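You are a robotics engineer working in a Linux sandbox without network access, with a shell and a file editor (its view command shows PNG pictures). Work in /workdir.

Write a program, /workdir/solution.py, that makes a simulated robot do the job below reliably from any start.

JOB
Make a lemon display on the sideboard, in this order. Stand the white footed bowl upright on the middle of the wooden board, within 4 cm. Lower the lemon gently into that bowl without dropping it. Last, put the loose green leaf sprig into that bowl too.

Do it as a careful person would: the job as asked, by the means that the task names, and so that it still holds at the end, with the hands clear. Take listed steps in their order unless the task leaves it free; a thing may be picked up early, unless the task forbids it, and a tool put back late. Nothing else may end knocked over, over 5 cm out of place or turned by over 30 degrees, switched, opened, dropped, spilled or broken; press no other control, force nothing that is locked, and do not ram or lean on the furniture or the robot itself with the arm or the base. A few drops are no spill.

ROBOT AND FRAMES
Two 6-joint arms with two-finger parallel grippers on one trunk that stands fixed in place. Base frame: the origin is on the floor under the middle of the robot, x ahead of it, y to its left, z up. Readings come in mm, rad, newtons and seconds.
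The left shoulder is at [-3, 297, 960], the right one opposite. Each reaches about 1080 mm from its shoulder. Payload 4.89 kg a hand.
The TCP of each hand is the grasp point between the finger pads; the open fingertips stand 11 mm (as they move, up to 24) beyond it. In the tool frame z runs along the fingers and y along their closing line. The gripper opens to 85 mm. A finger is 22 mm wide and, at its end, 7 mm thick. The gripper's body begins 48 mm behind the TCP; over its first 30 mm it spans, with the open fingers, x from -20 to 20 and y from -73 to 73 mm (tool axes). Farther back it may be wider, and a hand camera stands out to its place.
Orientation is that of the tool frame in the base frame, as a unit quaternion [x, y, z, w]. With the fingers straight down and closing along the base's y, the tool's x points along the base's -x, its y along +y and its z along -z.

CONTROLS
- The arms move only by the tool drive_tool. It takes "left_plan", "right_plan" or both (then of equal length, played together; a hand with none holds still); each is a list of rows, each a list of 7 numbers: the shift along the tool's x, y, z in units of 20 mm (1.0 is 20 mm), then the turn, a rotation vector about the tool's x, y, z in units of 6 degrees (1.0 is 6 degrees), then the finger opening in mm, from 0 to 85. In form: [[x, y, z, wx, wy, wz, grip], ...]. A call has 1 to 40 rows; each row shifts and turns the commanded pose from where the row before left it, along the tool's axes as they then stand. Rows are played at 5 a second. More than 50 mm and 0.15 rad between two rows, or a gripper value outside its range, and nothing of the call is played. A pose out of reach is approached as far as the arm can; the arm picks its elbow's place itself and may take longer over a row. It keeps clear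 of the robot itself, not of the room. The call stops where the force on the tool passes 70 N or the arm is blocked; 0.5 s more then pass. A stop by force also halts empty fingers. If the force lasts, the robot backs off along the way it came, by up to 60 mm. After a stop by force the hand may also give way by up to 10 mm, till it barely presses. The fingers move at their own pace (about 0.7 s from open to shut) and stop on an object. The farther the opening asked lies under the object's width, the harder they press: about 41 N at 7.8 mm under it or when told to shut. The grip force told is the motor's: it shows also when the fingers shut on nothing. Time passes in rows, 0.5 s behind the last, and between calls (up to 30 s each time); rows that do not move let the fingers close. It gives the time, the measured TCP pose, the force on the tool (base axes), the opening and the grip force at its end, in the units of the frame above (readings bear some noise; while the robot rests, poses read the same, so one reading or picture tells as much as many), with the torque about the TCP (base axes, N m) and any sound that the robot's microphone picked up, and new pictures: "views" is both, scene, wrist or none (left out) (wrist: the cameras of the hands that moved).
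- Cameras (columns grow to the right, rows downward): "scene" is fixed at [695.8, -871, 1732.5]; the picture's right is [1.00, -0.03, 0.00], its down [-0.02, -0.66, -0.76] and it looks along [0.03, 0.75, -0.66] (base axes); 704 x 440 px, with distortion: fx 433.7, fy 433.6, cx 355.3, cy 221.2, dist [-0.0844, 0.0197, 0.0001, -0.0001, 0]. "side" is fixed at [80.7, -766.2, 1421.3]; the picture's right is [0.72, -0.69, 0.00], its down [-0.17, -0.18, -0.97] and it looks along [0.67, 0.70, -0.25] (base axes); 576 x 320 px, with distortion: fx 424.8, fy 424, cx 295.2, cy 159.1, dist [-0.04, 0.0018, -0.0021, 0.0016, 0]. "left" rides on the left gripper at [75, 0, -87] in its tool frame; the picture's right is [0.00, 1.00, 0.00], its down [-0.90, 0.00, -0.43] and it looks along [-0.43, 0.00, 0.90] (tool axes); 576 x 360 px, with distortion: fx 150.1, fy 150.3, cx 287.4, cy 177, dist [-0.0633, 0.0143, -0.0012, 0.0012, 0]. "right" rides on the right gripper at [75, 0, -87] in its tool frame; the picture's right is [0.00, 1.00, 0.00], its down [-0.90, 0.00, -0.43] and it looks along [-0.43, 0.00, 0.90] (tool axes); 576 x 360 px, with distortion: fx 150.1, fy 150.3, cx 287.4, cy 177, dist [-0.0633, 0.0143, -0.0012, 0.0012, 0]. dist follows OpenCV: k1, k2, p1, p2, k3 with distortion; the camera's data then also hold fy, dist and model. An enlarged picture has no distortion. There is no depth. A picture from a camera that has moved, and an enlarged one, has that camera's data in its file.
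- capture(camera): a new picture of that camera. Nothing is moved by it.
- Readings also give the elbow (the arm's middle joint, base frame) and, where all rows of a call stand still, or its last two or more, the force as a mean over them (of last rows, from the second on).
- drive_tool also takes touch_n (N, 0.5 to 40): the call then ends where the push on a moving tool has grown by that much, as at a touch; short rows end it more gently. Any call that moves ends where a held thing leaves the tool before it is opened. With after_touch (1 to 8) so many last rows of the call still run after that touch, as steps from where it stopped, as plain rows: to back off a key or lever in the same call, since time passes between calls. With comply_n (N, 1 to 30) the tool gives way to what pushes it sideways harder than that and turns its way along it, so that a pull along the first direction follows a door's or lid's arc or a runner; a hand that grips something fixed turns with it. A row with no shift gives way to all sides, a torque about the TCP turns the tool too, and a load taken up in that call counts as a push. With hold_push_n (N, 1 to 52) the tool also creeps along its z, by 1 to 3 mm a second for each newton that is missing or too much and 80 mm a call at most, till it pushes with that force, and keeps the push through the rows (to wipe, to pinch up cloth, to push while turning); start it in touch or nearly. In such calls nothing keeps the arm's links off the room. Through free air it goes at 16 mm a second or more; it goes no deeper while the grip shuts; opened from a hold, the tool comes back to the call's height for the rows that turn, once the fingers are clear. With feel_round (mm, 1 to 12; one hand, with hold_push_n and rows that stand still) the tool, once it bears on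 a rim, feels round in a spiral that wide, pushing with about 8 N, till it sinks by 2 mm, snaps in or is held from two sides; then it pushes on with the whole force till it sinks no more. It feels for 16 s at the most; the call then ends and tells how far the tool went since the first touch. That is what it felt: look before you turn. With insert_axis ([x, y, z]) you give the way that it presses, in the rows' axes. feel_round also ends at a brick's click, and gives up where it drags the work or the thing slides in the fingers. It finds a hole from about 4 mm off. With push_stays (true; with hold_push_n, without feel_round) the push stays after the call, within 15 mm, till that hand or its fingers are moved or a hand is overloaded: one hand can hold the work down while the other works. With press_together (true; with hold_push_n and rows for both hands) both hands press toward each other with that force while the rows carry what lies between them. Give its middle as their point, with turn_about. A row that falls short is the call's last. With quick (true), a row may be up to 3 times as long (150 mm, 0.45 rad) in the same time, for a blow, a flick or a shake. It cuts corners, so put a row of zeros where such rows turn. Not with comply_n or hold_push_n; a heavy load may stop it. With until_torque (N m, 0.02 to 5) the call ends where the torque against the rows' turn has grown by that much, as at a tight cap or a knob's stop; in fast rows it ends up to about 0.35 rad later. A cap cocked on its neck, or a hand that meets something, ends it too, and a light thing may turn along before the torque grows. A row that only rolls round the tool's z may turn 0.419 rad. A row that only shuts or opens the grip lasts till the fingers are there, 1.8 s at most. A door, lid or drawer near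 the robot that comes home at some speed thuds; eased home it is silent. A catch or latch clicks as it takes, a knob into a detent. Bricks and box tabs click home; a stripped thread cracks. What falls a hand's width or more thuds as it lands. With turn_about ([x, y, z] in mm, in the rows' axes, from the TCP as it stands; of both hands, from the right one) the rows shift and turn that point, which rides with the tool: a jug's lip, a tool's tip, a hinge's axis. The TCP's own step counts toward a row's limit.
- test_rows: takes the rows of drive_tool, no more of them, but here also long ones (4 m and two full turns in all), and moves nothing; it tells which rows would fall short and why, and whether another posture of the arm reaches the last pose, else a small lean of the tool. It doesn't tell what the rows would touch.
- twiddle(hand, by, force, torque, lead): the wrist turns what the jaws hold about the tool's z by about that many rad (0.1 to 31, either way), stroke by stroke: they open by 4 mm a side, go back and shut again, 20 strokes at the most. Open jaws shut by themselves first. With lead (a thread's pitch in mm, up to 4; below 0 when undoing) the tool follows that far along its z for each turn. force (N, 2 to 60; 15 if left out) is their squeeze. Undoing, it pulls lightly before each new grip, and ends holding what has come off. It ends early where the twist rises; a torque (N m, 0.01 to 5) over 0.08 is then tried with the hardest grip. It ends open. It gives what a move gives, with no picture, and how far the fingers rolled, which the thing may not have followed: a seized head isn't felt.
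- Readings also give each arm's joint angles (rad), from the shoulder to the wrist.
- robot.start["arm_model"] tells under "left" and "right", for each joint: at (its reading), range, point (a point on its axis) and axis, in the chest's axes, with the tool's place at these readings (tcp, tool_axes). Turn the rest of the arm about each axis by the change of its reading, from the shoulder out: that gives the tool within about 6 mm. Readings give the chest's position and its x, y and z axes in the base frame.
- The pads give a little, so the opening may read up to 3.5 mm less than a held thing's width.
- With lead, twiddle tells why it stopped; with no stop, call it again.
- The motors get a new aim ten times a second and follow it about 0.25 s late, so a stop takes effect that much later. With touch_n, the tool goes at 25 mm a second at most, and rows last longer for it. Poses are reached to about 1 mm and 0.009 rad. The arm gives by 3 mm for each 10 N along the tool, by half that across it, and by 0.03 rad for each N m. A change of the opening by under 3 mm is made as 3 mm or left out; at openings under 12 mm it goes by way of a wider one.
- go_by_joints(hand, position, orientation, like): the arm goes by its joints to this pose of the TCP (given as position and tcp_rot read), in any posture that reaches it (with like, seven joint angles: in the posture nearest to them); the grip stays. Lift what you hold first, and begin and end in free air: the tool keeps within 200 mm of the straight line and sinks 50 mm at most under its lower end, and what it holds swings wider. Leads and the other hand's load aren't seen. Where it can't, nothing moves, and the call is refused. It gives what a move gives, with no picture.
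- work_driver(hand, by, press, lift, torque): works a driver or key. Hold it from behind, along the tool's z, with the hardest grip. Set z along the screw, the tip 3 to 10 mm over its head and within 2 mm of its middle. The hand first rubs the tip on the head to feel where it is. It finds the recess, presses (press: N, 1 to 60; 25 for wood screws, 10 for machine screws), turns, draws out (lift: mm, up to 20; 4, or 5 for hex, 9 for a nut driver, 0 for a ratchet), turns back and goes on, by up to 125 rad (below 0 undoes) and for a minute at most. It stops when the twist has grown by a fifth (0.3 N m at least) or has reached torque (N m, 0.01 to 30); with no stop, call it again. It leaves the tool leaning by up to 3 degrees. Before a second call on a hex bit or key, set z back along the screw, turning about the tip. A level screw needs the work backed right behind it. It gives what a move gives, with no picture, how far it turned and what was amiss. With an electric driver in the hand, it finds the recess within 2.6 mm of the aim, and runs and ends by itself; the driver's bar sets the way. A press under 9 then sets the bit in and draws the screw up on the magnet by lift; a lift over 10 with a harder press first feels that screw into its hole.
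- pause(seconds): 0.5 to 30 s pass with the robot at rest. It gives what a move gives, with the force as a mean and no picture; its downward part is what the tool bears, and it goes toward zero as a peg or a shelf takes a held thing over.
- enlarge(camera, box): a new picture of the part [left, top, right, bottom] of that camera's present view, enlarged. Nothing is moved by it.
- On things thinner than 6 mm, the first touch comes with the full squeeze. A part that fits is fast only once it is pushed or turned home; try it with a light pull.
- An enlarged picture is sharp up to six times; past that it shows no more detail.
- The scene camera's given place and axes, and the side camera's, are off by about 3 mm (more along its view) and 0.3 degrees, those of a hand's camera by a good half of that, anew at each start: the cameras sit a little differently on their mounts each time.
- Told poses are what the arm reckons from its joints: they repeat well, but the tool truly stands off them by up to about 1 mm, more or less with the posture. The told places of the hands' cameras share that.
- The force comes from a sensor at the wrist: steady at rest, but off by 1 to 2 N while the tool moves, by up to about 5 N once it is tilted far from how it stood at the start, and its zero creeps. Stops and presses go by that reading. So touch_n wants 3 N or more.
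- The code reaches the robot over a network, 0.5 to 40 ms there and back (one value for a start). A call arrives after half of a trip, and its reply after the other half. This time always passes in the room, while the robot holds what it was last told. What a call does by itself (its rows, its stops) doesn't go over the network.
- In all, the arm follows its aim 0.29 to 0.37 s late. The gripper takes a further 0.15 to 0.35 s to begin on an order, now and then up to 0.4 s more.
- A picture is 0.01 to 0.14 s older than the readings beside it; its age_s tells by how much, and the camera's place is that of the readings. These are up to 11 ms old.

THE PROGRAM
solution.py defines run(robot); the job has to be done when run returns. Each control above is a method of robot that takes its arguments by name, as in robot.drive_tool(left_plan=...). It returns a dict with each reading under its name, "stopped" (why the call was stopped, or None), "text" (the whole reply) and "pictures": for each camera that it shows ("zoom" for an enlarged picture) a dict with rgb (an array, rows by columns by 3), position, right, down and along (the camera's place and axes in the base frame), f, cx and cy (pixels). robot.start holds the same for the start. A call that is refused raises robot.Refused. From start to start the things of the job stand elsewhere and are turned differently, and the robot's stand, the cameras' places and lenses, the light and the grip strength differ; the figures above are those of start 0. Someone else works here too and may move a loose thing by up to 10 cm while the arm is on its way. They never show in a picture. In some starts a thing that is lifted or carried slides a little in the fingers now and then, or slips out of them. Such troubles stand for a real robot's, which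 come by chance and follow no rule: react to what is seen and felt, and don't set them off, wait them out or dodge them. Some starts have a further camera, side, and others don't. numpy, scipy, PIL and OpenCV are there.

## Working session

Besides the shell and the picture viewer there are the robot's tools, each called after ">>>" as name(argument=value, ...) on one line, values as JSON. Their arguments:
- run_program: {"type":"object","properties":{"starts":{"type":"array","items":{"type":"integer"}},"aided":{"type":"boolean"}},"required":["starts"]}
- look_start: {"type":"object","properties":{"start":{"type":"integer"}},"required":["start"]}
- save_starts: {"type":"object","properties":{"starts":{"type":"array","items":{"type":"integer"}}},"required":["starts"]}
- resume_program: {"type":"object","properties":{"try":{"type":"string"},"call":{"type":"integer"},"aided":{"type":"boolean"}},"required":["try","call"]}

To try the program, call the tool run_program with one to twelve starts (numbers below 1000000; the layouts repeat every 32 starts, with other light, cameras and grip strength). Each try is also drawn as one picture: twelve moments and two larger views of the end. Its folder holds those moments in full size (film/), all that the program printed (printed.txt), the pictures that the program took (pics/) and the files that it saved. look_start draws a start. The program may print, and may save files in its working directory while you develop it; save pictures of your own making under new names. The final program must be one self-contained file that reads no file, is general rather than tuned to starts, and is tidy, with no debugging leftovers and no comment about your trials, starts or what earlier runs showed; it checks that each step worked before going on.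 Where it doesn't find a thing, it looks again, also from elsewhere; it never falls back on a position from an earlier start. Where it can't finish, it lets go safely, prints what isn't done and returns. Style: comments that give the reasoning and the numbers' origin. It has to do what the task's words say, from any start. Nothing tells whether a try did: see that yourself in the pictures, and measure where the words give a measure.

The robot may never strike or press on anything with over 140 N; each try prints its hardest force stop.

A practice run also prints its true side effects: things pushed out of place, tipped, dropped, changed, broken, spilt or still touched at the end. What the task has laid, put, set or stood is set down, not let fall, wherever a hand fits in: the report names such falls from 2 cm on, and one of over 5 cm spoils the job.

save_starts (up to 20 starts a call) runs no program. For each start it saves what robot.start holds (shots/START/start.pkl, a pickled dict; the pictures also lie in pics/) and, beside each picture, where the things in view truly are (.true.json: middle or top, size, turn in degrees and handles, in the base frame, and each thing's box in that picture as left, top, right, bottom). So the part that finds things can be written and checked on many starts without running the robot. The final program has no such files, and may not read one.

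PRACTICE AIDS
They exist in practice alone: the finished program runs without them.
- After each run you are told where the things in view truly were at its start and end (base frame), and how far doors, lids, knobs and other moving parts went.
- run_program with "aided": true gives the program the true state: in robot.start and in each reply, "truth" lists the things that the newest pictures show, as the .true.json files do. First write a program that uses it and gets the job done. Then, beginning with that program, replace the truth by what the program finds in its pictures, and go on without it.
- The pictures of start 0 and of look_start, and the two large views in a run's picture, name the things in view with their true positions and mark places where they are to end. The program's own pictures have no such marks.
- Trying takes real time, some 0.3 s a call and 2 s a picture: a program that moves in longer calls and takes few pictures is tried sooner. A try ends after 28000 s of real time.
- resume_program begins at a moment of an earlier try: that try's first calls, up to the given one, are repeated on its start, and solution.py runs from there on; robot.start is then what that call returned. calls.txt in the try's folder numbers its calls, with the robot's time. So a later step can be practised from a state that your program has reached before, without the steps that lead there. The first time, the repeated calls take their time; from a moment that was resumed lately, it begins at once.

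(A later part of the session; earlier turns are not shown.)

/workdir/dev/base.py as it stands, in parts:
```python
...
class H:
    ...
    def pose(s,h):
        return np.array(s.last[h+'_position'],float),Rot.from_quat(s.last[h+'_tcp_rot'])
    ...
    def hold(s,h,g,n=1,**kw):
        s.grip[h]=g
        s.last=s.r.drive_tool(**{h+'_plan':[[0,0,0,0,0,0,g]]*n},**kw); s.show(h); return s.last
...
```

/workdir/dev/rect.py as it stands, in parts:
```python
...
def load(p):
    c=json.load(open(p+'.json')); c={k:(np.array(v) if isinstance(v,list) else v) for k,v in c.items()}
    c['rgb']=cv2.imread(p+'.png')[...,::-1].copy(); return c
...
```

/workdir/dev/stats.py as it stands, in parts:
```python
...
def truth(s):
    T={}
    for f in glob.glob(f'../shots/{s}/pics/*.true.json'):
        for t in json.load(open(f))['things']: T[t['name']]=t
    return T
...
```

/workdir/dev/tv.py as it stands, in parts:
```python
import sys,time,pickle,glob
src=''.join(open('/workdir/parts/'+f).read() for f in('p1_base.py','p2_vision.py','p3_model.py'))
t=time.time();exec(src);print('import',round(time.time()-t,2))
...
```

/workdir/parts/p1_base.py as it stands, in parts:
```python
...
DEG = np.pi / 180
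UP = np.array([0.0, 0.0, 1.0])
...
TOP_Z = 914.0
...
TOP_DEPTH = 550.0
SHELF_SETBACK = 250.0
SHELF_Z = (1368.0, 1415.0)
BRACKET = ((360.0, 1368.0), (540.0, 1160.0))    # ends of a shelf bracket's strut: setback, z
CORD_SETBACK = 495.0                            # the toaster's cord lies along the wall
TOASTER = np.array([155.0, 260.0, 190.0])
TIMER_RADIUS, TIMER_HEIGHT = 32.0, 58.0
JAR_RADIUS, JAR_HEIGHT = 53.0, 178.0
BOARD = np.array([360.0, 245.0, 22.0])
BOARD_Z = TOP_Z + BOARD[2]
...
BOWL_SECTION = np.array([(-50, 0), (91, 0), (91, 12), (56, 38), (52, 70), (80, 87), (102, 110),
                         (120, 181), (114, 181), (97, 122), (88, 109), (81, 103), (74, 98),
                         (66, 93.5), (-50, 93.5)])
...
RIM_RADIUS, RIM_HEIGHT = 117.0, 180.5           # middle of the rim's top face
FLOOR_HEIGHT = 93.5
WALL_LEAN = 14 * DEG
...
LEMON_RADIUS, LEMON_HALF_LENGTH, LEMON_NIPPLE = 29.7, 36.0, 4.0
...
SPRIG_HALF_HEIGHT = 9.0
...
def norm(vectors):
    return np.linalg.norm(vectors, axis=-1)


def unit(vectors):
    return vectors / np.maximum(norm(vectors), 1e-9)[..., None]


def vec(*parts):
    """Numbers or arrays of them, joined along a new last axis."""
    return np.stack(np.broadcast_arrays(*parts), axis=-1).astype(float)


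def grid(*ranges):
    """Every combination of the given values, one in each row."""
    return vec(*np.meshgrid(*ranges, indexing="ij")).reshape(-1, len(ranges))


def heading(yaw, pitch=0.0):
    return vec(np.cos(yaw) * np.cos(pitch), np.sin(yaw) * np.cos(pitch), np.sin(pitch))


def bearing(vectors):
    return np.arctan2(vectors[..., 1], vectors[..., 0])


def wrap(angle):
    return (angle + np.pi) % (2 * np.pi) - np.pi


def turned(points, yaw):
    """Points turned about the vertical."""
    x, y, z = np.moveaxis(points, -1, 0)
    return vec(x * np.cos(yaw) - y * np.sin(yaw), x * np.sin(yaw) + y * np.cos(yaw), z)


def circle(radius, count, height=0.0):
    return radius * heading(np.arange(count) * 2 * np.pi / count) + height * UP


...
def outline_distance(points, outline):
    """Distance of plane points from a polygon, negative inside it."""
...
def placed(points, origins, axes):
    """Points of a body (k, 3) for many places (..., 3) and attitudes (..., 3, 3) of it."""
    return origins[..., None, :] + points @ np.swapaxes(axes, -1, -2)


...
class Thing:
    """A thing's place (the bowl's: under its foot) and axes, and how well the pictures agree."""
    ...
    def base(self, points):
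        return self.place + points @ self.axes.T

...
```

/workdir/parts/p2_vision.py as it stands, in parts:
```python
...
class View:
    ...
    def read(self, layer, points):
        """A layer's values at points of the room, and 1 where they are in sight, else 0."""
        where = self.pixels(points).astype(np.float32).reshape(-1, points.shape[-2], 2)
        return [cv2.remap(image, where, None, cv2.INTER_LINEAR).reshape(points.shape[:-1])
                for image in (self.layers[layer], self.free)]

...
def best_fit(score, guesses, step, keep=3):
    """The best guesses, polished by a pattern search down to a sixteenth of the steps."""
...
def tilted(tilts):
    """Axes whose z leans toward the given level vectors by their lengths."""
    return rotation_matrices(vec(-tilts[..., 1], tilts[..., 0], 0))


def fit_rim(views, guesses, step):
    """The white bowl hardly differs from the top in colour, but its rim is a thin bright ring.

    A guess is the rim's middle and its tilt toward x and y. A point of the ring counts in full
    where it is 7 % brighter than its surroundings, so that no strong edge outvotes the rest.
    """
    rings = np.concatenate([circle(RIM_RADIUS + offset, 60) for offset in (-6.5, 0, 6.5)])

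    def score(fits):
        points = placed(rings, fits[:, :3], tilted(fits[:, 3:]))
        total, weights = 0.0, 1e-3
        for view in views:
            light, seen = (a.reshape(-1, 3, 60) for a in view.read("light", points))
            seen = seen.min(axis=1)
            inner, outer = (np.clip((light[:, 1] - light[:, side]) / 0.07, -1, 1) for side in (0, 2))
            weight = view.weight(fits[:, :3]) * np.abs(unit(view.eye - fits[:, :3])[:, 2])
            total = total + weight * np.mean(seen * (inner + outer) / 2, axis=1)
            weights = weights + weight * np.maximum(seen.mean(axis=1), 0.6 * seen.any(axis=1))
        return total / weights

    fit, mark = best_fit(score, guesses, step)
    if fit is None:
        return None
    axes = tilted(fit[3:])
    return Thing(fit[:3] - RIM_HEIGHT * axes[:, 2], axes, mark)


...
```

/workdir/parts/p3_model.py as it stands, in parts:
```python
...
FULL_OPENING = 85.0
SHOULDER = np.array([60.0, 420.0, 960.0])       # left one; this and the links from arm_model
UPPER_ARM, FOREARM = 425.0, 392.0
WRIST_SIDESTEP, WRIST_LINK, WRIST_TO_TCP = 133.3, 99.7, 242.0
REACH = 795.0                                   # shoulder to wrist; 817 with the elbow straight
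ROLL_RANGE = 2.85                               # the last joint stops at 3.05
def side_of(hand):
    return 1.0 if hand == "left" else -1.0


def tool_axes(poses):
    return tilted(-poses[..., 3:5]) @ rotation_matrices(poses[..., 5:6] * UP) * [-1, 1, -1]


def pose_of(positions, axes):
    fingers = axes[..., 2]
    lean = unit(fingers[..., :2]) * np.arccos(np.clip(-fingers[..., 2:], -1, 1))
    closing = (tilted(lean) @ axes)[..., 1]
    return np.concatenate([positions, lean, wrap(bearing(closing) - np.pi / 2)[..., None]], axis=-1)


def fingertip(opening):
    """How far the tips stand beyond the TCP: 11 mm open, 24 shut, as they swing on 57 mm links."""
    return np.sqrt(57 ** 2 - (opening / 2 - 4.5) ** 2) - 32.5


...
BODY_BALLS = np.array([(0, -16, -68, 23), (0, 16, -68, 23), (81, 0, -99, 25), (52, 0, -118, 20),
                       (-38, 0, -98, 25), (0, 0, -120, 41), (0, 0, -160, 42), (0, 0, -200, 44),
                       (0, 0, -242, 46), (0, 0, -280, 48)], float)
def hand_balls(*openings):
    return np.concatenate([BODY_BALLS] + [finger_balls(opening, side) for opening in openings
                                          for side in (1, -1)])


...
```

```bash
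cd /workdir/parts && python3 - <<'E'
s=open('p2_vision.py').read()
a=s.index("    rings = np.concatenate([circle(RIM_RADIUS"); b=s.index("    fit, mark = best_fit(score, guesses, step)\n    if fit is None:\n        return None\n    axes = tilted")
s=s[:a]+'''    ring = circle(1.0, 60)

    def score(fits):
        axes = np.swapaxes(tilted(fits[:, 3:]), 1, 2)
        points, tangent = fits[:, None, :3] + RIM_RADIUS * ring @ axes, np.cross(UP, ring) @ axes
        total, weights = 0.0, 1e-3
        for view in views:
            # Its surroundings lie just off the 6 mm rim to either side, two pixels at least.
            off = np.maximum(5.5, 2 / view.weight(points))[..., None]
            off = off * unit(np.cross(tangent, points - view.eye))
            light, seen = view.read("light", np.stack([points, points - off, points + off]))
            seen = seen.min(axis=0)
            ridge = np.clip((light[0] - light[1:]) / 0.07, -1, 1).mean(axis=0)
            weight = view.weight(fits[:, :3])
            total = total + weight * np.mean(seen * ridge, axis=1)
            weights = weights + weight * np.maximum(seen.mean(axis=1), 0.6 * seen.any(axis=1))
        return total / weights

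'''+s[b:]
open('p2_vision.py','w').write(s)
E
cat >> p3_model.py <<'E'

def arm_joints(hand, poses):
    """Where wrist and forearm lie for these poses, and whether the arm reaches them.

    Upper arm and forearm move in an upright plane that passes outside the wrist by its sidestep.
    """
    side, axes = side_of(hand), tool_axes(poses)
    shoulder = SHOULDER * [1, side, 1]
    wrist = poses[..., :3] - WRIST_TO_TCP * axes[..., 2]
    out = (wrist - shoulder)[..., :2]
    azimuth = bearing(out) + side * np.arcsin(np.minimum(WRIST_SIDESTEP / norm(out), 1))
    across = heading(azimuth + np.pi / 2)
    link = unit(np.cross(axes[..., 2], across))
    knee = wrist - WRIST_LINK * link
    end = knee + side * WRIST_SIDESTEP * across
    span, along = norm(end - shoulder)[..., None], unit(end - shoulder)
    foot = np.minimum((UPPER_ARM ** 2 - FOREARM ** 2 + span ** 2) / (2 * span), UPPER_ARM)
    elbow = shoulder + foot * along + np.sqrt(UPPER_ARM ** 2 - foot ** 2) * np.cross(along, across)
    joints = [(wrist + knee) / 2, knee - 25 * link] + [
        knee + share * (end - knee) for share in (0, 0.45, 0.9, 1.25)] + [
        end + share * (elbow - end) for share in (0.17, 0.34, 0.5)]
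    rolls = -np.sum(axes[..., 0] * link, axis=-1) > np.cos(ROLL_RANGE)
    return np.stack(joints, axis=-2), rolls & (span[..., 0] < REACH)


def unwound(hand, poses):
    """The same poses with the yaw counted from the arm's own direction, as its last joint does."""
    side = side_of(hand)
    ahead = bearing(poses[..., :3] - SHOULDER * [1, side, 1]) + side * 0.2
    return np.concatenate([poses[..., :5], (ahead + wrap(poses[..., 5] - ahead))[..., None]], -1)


def shifted(poses, shift):
    return poses + np.concatenate([shift, np.zeros_like(shift)], axis=-1)


def travel_length(start, end):
    """Length of a move, a radian counting as 200 mm."""
    return norm((end - start) * [1, 1, 1, 200, 200, 200])


# ----------------------------------------------------------------------------------- the room

ARM_RADIUS = 48.0
BOWL_DISTANCES = outline_distance(grid(np.arange(200.0), np.arange(-80.0, 260.0)),
                                  BOWL_SECTION).reshape(200, -1)

# Each thing as balls in its own frame, for when it is carried.
LOAD_BALLS = {
    "bowl": np.concatenate([np.c_[circle(radius - size, 18, height), np.full(18, size)]
                            for radius, height, size in ((93, 12, 12), (108, 120, 25),
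                                                         (122, 168, 14))]),
    "lemon": np.array([(x, 0, 0, radius) for x, radius in ((-21, 19), (0, 30), (21, 19))], float),
    "sprig": np.array([(*(0.8 * corner + 0.2 * outline.mean(axis=0)), 0, 7)
                       for outline in SPRIG_OUTLINES for corner in outline[::2]]),
}


def beyond(overshoot):
    """Distance from a box, given how far a point lies past each pair of its faces."""
    return norm(np.maximum(overshoot, 0)) + np.minimum(overshoot.max(axis=-1), 0)


class Room:
    """The sideboard with what stands on it, as last seen."""

    def __init__(self):
        self.front = None
        self.things = {}

    @property
    def area(self):
        return self.front - 40, self.front + TOP_DEPTH, -800, 900

    def support_z(self, place):
        board = self.things.get("board")
        on_board = board is not None and beyond(np.abs(board.own(place)[:2]) - BOARD[:2] / 2) < 0
        return BOARD_Z if on_board else TOP_Z

    def furniture_distance(self, points):
        """Distance from the wall, the shelf, its brackets (taken as one long one) and the cord."""
        setback, z = points[..., 0] - self.front, points[..., 2]
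        (x0, z0), (x1, z1) = BRACKET
        strut = ((x0 - setback) * (z0 - z1) + (z0 - z) * (x1 - x0)) / np.hypot(x1 - x0, z0 - z1)
        return np.min([TOP_DEPTH - setback, beyond(vec(strut, z - z0)),
                       beyond(vec(SHELF_SETBACK - setback, SHELF_Z[0] - z, z - SHELF_Z[1])),
                       beyond(vec(CORD_SETBACK - setback, z - TOP_Z - 10))], axis=0)

    def thing_distance(self, name, points):
        own = self.things[name].own(points)
        radial, height = norm(own[..., :2]), own[..., 2]
        if name == "bowl":
            near = vec(np.minimum(radial, 199), np.clip(height, -80, 259))
            cell = np.round(near + [0, 80]).astype(int)
            rest = norm(vec(radial, height) - near)
            return np.hypot(rest, 0) + BOWL_DISTANCES[cell[..., 0], cell[..., 1]]
        if name == "toaster":
            # A box with round edges; lever and knobs are allowed for at both ends.
            over = np.abs(own)
            return np.min([beyond(over - TOASTER * [0.5, 0.5, 1] + 20) - 20,
                           beyond(np.abs(own - 140 * UP) - [25, TOASTER[1] / 2 + 30, 15]),
                           beyond(over - [50, TOASTER[1] / 2 + 14, 60])], axis=0)
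        if name == "board":
            return beyond(np.abs(own) - BOARD / 2)
        if name in ("jar", "timer"):
            return beyond(vec(radial - (JAR_RADIUS if name == "jar" else TIMER_RADIUS) - 4,
                              height - 8))
        # Lemon and sprig are to be moved anyway, and brushing them does no harm.
        balls = LOAD_BALLS[name]
        return np.min([norm(own - ball[:3]) - ball[3] for ball in balls], axis=0) + 4

    def clearance(self, hand, poses, balls, skip=(), reaching=False):
        """The least gap between arm and room at each pose, minus infinity if out of reach.

        The top's height is known far better than the places of things, so when reaching down
        to it a gap to the top counts fourfold.
        """
        joints, reached = arm_joints(hand, poses)
        points = np.concatenate([placed(balls[:, :3], poses[..., :3], tool_axes(poses)), joints], -2)
        radii = np.concatenate([balls[:, 3], np.full(joints.shape[-2], ARM_RADIUS)])
        top = beyond(vec(self.front - points[..., 0], points[..., 2] - TOP_Z))
        gaps = [(top - radii) * (4 if reaching else 1), self.furniture_distance(points) - radii]
        gaps += [self.thing_distance(name, points) - radii for name in self.things
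                 if name not in skip]
        return np.where(reached, np.min(gaps, axis=(0, -1)), -np.inf)

E
cat > p4_plan.py <<'E'

# ---------------------------------------------------------------------------------- planning

GOOD_GAP = 12.0     # at a grasp or a set-down: thrice what a close look is off by
ROUTE_GAP = 20.0    # on the way, where the arm lags and things were seen from afar
STANDOFF = 90.0     # the open fingertips wait some 25 mm clear of the lemon or the rim
BOWL_LIFT = 48.0    # the board's thickness and a good ROUTE_GAP


@dataclass
class Reach:
    """A pose at a thing, the straight way out from it, and the fingers' opening for that way."""
    hand: str
    pose: np.ndarray
    way_out: np.ndarray
    opening: float
    cost: float

    @property
    def hover(self):
        return shifted(self.pose, self.way_out)


def draws(count, *ranges):
    """The same random numbers each time, so that like scenes get like plans."""
    random = np.random.default_rng(0)
    return [random.uniform(low, high, count) for low, high in ranges]


def attitudes(hand, place, count, most_lean):
    """Poses at one place with any yaw and any lean up to the given one."""
    lean, toward, yaw = draws(count, (0, most_lean), (-np.pi, np.pi), (-np.pi, np.pi))
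    return unwound(hand, vec(*place, lean * np.cos(toward), lean * np.sin(toward), yaw))


def choose(room, hand, poses, ways_out, costs, opening, balls, skip, start):
    """The cheapest pose with a clear way in. Tight gaps and a long way from start cost extra."""
    ways_out = np.broadcast_to(ways_out, poses[:, :3].shape)
    costs = costs + 0.01 * travel_length(start, shifted(poses, ways_out))
    order = np.argsort(costs)
    order = order[np.isfinite(costs[order]) & arm_joints(hand, poses[order])[1]]
    for shares, keep in ((np.array([0.0]), 250), (np.linspace(0, 1, 7), 1)):
        if not len(order):
            return None
        paths = shifted(poses[order, None], shares[:, None] * ways_out[order, None])
        gaps = room.clearance(hand, paths, balls, skip, reaching=True).min(axis=1)
        totals = (costs[order] + 0.3 * np.maximum(GOOD_GAP - gaps, 0) ** 2)[gaps > 0]
        order, total = order[gaps > 0][np.argsort(totals)[:keep]], totals.min(initial=np.inf)
    return Reach(hand, poses[order[0]], ways_out[order[0]], opening, total) if len(order) else None


def cheapest(reaches):
    return min(filter(None, reaches), key=lambda reach: reach.cost, default=None)


def turned_poses(poses, yaws, pivot, target):
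    """Poses turned about the vertical through pivot and then shifted with it to target."""
    lean = turned(vec(poses[..., 3], poses[..., 4], 0), yaws)[..., :2]
    return np.concatenate([target + turned(poses[..., :3] - pivot, yaws), lean,
                           (poses[..., 5] + yaws)[..., None]], axis=-1)


def bowl_carries(pose, foot, target):
    """Hand poses that bring the bowl's foot to target; it is round, so it may turn on the way."""
    yaws = np.linspace(-45, 45, 19) * DEG
    return turned_poses(pose, yaws, foot, target), 0.05 * np.abs(yaws) / DEG


def plan_bowl_grasp(room, hand, start):
    """The stem is thicker than the fingers open, so they pinch the wall, as deep as the palm lets.

    Hanging from its rim the bowl sags by about 5 degrees, and the hand leans that much further
    than the wall to carry it level. Tipping the hand along the rim gets it in under the shelf,
    at the price of a shallower hold.
    """
    bowl, board = room.things["bowl"], room.things["board"]
    toward, tip, side = grid(np.arange(-90, 91, 6) * DEG, np.arange(-30, 31, 6) * DEG, (-1, 1)).T
    down_wall = heading(toward, WALL_LEAN - np.pi / 2)
    closing = side[:, None] * heading(toward, WALL_LEAN + 5 * DEG)
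    fingers = (np.cos(tip)[:, None] * heading(toward, WALL_LEAN + 5 * DEG - np.pi / 2)
               + np.sin(tip)[:, None] * heading(toward + np.pi / 2))
    depth = 41 * np.cos(tip) - 20 * np.abs(np.sin(tip))
    tcp = bowl.base(RIM_HEIGHT * UP) - RIM_RADIUS * heading(toward) + depth[:, None] * down_wall
    axes = np.stack([np.cross(closing, fingers), closing, fingers], axis=-1)
    poses = unwound(hand, pose_of(tcp, axes))

    # Only holds from which the bowl can be lifted, and set down on the board, are of use.
    balls = hand_balls(44)
    over_board = bowl_carries(poses[:, None], bowl.place, vec(*board.place[:2], TOP_Z + BOWL_LIFT))
    gap = np.minimum(room.clearance(hand, shifted(poses, BOWL_LIFT * UP), balls, ["bowl"]),
                     room.clearance(hand, over_board[0][:, ::3], balls, ["bowl"]).max(axis=1))
    costs = 0.5 * np.abs(tip) / DEG + np.where(gap > 5, np.maximum(ROUTE_GAP + 5 - gap, 0), np.inf)
    return choose(room, hand, poses, -STANDOFF * down_wall, costs, 44, balls, ["bowl"], start)


def lemon_extent(cosine):
    """From the lemon's middle to a plane that touches it, by the normal's cosine to its axis."""
    body = np.sqrt(LEMON_RADIUS ** 2 + (LEMON_HALF_LENGTH ** 2 - LEMON_RADIUS ** 2) * cosine ** 2)
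    return np.maximum(body, (LEMON_HALF_LENGTH + LEMON_NIPPLE) * np.abs(cosine))


def plan_lemon_grasp(room, hand, start):
    """Across its waist if there is room, else aslant, with the fingers less wide open."""
    lemon = room.things["lemon"]
    poses = attitudes(hand, lemon.place, 8000, 55 * DEG)
    axes = tool_axes(poses)
    width = 2 * lemon_extent(axes[..., 1] @ lemon.axes[:, 0])
    costs = 1.5 * (width - 2 * LEMON_RADIUS) + 0.1 * norm(poses[:, 3:5]) / DEG + 30 * np.abs(
        axes[:, 2, 1])
    return cheapest(
        choose(room, hand, poses, -STANDOFF * axes[..., 2],
               np.where(opening - width > 7, costs + np.maximum(22 - opening + width, 0), np.inf),
               opening, hand_balls(opening, 56), ["lemon"], start) for opening in (85, 77, 70))


def plan_sprig_grasp(room, hand, start):
    """By the edges of one of the two leaves that leave room for a finger on either side."""
    sprig = room.things["sprig"]
    tip, roll, side = grid(np.arange(-36, 37, 4) * DEG, np.arange(-8, 9, 4) * DEG, (-1, 1)).T
    reaches = []
    # The leaf's middle and direction, its width, and a cost for lying far from the sprig's middle.
    for middle, direction, width, cost in (((36, 4, 0), 5, 34, 0), ((-53, 26, 0), 113, 27, 10)):
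        midrib = bearing(sprig.axes @ heading(direction * DEG))
        axes = Rotation.from_euler("ZXY", vec(midrib + (side > 0) * np.pi, roll, tip)).as_matrix()
        axes = axes * [-1, 1, -1]
        # The tips' lowest corner passes 3 mm over what the sprig lies on, under the leaf's edge.
        rise = 3 + 11 * np.abs(axes[:, 2, 0]) + (width / 2 + 7) * np.abs(axes[:, 2, 1])
        tips = sprig.base(np.array(middle)) + (rise - SPRIG_HALF_HEIGHT)[:, None] * UP
        poses = unwound(hand, pose_of(tips - fingertip(width) * axes[..., 2], axes))
        costs = cost + 0.3 * np.abs(tip) / DEG + np.abs(roll) / DEG
        skip = ["sprig"] + ["board"] * int(sprig.place[2] > BOARD_Z)
        reaches.append(choose(room, hand, poses, -STANDOFF * axes[..., 2], costs, width + 18,
                              hand_balls(width + 18, width), skip, start))
    return cheapest(reaches)


def bowl_floor(radial):
    """Height of the bowl's inside over its foot at a distance from its axis."""
    return np.interp(radial, *BOWL_SECTION[:7:-1].T, right=np.inf)


def plan_lowering(room, hand, start, name, held, width):
    """Where and how to set the held lemon or sprig into the bowl, straight down from over the rim.

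    For each trial pose the load is lowered till one of its balls meets the bowl or the lemon.
    The sprig should get as low as it can, so that it has nowhere left to fall. The lemon goes
    to one side of the flat floor, lying level, which leaves the other side to the sprig.
    """
    bowl, balls = room.things["bowl"], LOAD_BALLS[name]
    poses = attitudes(hand, bowl.place, 30000, 45 * DEG)
    axes = tool_axes(poses)
    *_, offset, toward = draws(len(poses), *[(0, 1)] * 3, (0, 42), (-np.pi, np.pi))
    middle = bowl.place + offset[:, None] * heading(toward)
    poses[:, :3] = middle - axes @ held.place
    centres = placed(held.base(balls[:, :3]), poses[:, :3], axes)
    radial = norm(centres[..., :2] - bowl.place[:2])
    rest = np.max([bowl_floor(radial + balls[:, 3] * np.sin(slope)) + balls[:, 3] * np.cos(slope)
                   for slope in np.array([0, 35, 70]) * DEG], axis=0) + bowl.place[2]
    if name == "sprig":
        lemon = room.things["lemon"]
        for ball in LOAD_BALLS["lemon"]:
            centre = lemon.base(ball[:3])
            over = (ball[3] + balls[:, 3]) ** 2 - norm(centres[..., :2] - centre[:2]) ** 2
            rest = np.maximum(rest, np.where(over > 0, centre[2] + np.sqrt(np.abs(over)), 0))
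    height = np.minimum(np.max(rest - centres[..., 2], axis=1), RIM_HEIGHT)
    poses[:, 2] += height
    if name == "sprig":
        costs = height - FLOOR_HEIGHT
    else:
        costs = 0.3 * (42 - offset) + 25 * np.abs((axes @ held.axes[:, 0])[:, 2])
    costs = np.where(height < RIM_HEIGHT - 15, costs + 0.05 * norm(poses[:, 3:5]) / DEG, np.inf)
    costs[costs > np.partition(costs, 6000)[6000]] = np.inf

    # At the hover the load and the fingertips are a good ROUTE_GAP over the rim.
    lowest = np.minimum(np.min(centres[..., 2] - balls[:, 3], axis=1) + height, poses[:, 2] - 30)
    rise = bowl.place[2] + RIM_HEIGHT + ROUTE_GAP + 5 - lowest
    opening = min(width + 14, FULL_OPENING)
    return choose(room, hand, poses, rise[:, None] * UP, costs, opening,
                  hand_balls(opening, width), [name], start)


def plan_look(room, hand, start, target):
    """A pose from which the camera looks steeply down on target, past the fingers."""
    poses = attitudes(hand, target, 6000, 50 * DEG)
    *_, back, x, y = draws(len(poses), *[(0, 1)] * 3, (170, 260), (0, 70), (-40, 40))
    axes = tool_axes(poses)
    poses[:, :3] -= (axes @ vec(x, y, back)[..., None])[..., 0]
    sight = unit(target - poses[:, :3] - axes @ BODY_BALLS[2, :3])
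    costs = np.arccos(-sight[:, 2]) / DEG
    return choose(room, hand, poses, 20 * axes[..., 2], costs, FULL_OPENING,
                  hand_balls(FULL_OPENING), [], start)


def plan_route(room, hand, start, goal, balls, skip, level):
    """The shortest of many routes over two corners that keeps ROUTE_GAP, else the roomiest.

    Near an end that is itself tighter than that, it only has to gain room steadily.
    """
    size, *numbers = draws(800, (0, 1), *[(-250, 80), (-120, 120), (0, 280), (0, 0.5)] * 2)
    corners = []
    for (x, y, z, share), near, far in ((numbers[:4], start, goal), (numbers[4:], goal, start)):
        detour = size[:, None] * vec(x, y, 0 if level else z)
        corners.append(shifted(near + share[:, None] * (far - near), detour))
    routes = np.stack(np.broadcast_arrays(start, *corners, goal), axis=1)
    routes[0, 1:3] = goal
    routes = routes[np.argsort(travel_length(routes[:, :-1], routes[:, 1:]).sum(axis=1))]

    end_gaps = np.maximum(room.clearance(hand, np.array([start, goal]), balls, skip), -10)
    shares = np.linspace(0, 1, 31)[1:, None]
    best, best_slack = None, 5 - ROUTE_GAP
    for batch in [routes[:1]] + np.array_split(routes[1:], 32):
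        poses = batch[:, :-1, None] + shares * np.diff(batch, axis=1)[:, :, None]
        needed = np.minimum(ROUTE_GAP, np.minimum(
            end_gaps[0] + 0.1 * travel_length(start, poses),
            end_gaps[1] + 0.1 * travel_length(goal, poses)) - 3)
        slack = np.minimum(room.clearance(hand, poses, balls, skip) - needed, 0).min(axis=(1, 2))
        if slack.max() > best_slack:
            best, best_slack = batch[np.argmax(slack), 1:], slack.max()
        if best_slack == 0:
            break
    return best

E
cat > ../dev/tp.py <<'E'
import sys,time,pickle,glob
src=''.join(open('/workdir/parts/'+f).read() for f in('p1_base.py','p2_vision.py','p3_model.py','p4_plan.py'))
exec(src)
from stats import truth
np.set_printoptions(precision=0,suppress=True,linewidth=200)
def show(r,room,balls,skip):
    if r is None: return 'None'
    g=room.clearance(r.hand,shifted(r.pose,np.linspace(0,1,7)[:,None]*r.way_out),balls,skip,True).min()
    return 'c%.0f g%.0f l%.0f,%.0f y%.0f'%(r.cost,g,*(r.pose[3:]/DEG))
def tool(p): return Thing(p[:3],tool_axes(p))
def inhand(p,t): T=tool(p); return Thing(T.own(t.place),T.axes.T@t.axes)
def getroom(s):
    P=pickle.load(open(f'../shots/{s}/start.pkl','rb'))['pictures']; T=truth(s)
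    try: return pickle.load(open(f'/tmp/room{s}.pkl','rb'))
    except FileNotFoundError: pass
E
python3 - <<'E'
import pickle,json,glob
for s in (0,1,2,7,14):
    st=pickle.load(open(f'/workdir/shots/{s}/start.pkl','rb')); print(s,[k for k in st if k not in('pictures','arm_model')][:30] if s==0 else '')
E
```

```text
0 ['stopped', 'text', 'time', 'left_position', 'left_tcp_rot', 'left_ft_force', 'left_moment', 'left_gripper_width', 'left_finger_force', 'left_joint angles', 'left_elbow', 'right_position', 'right_tcp_rot', 'right_ft_force', 'right_moment', 'right_gripper_width', 'right_finger_force', 'right_joint angles', 'right_elbow', 'chest position', 'chest axes']
1 
2 
7 
14 
```

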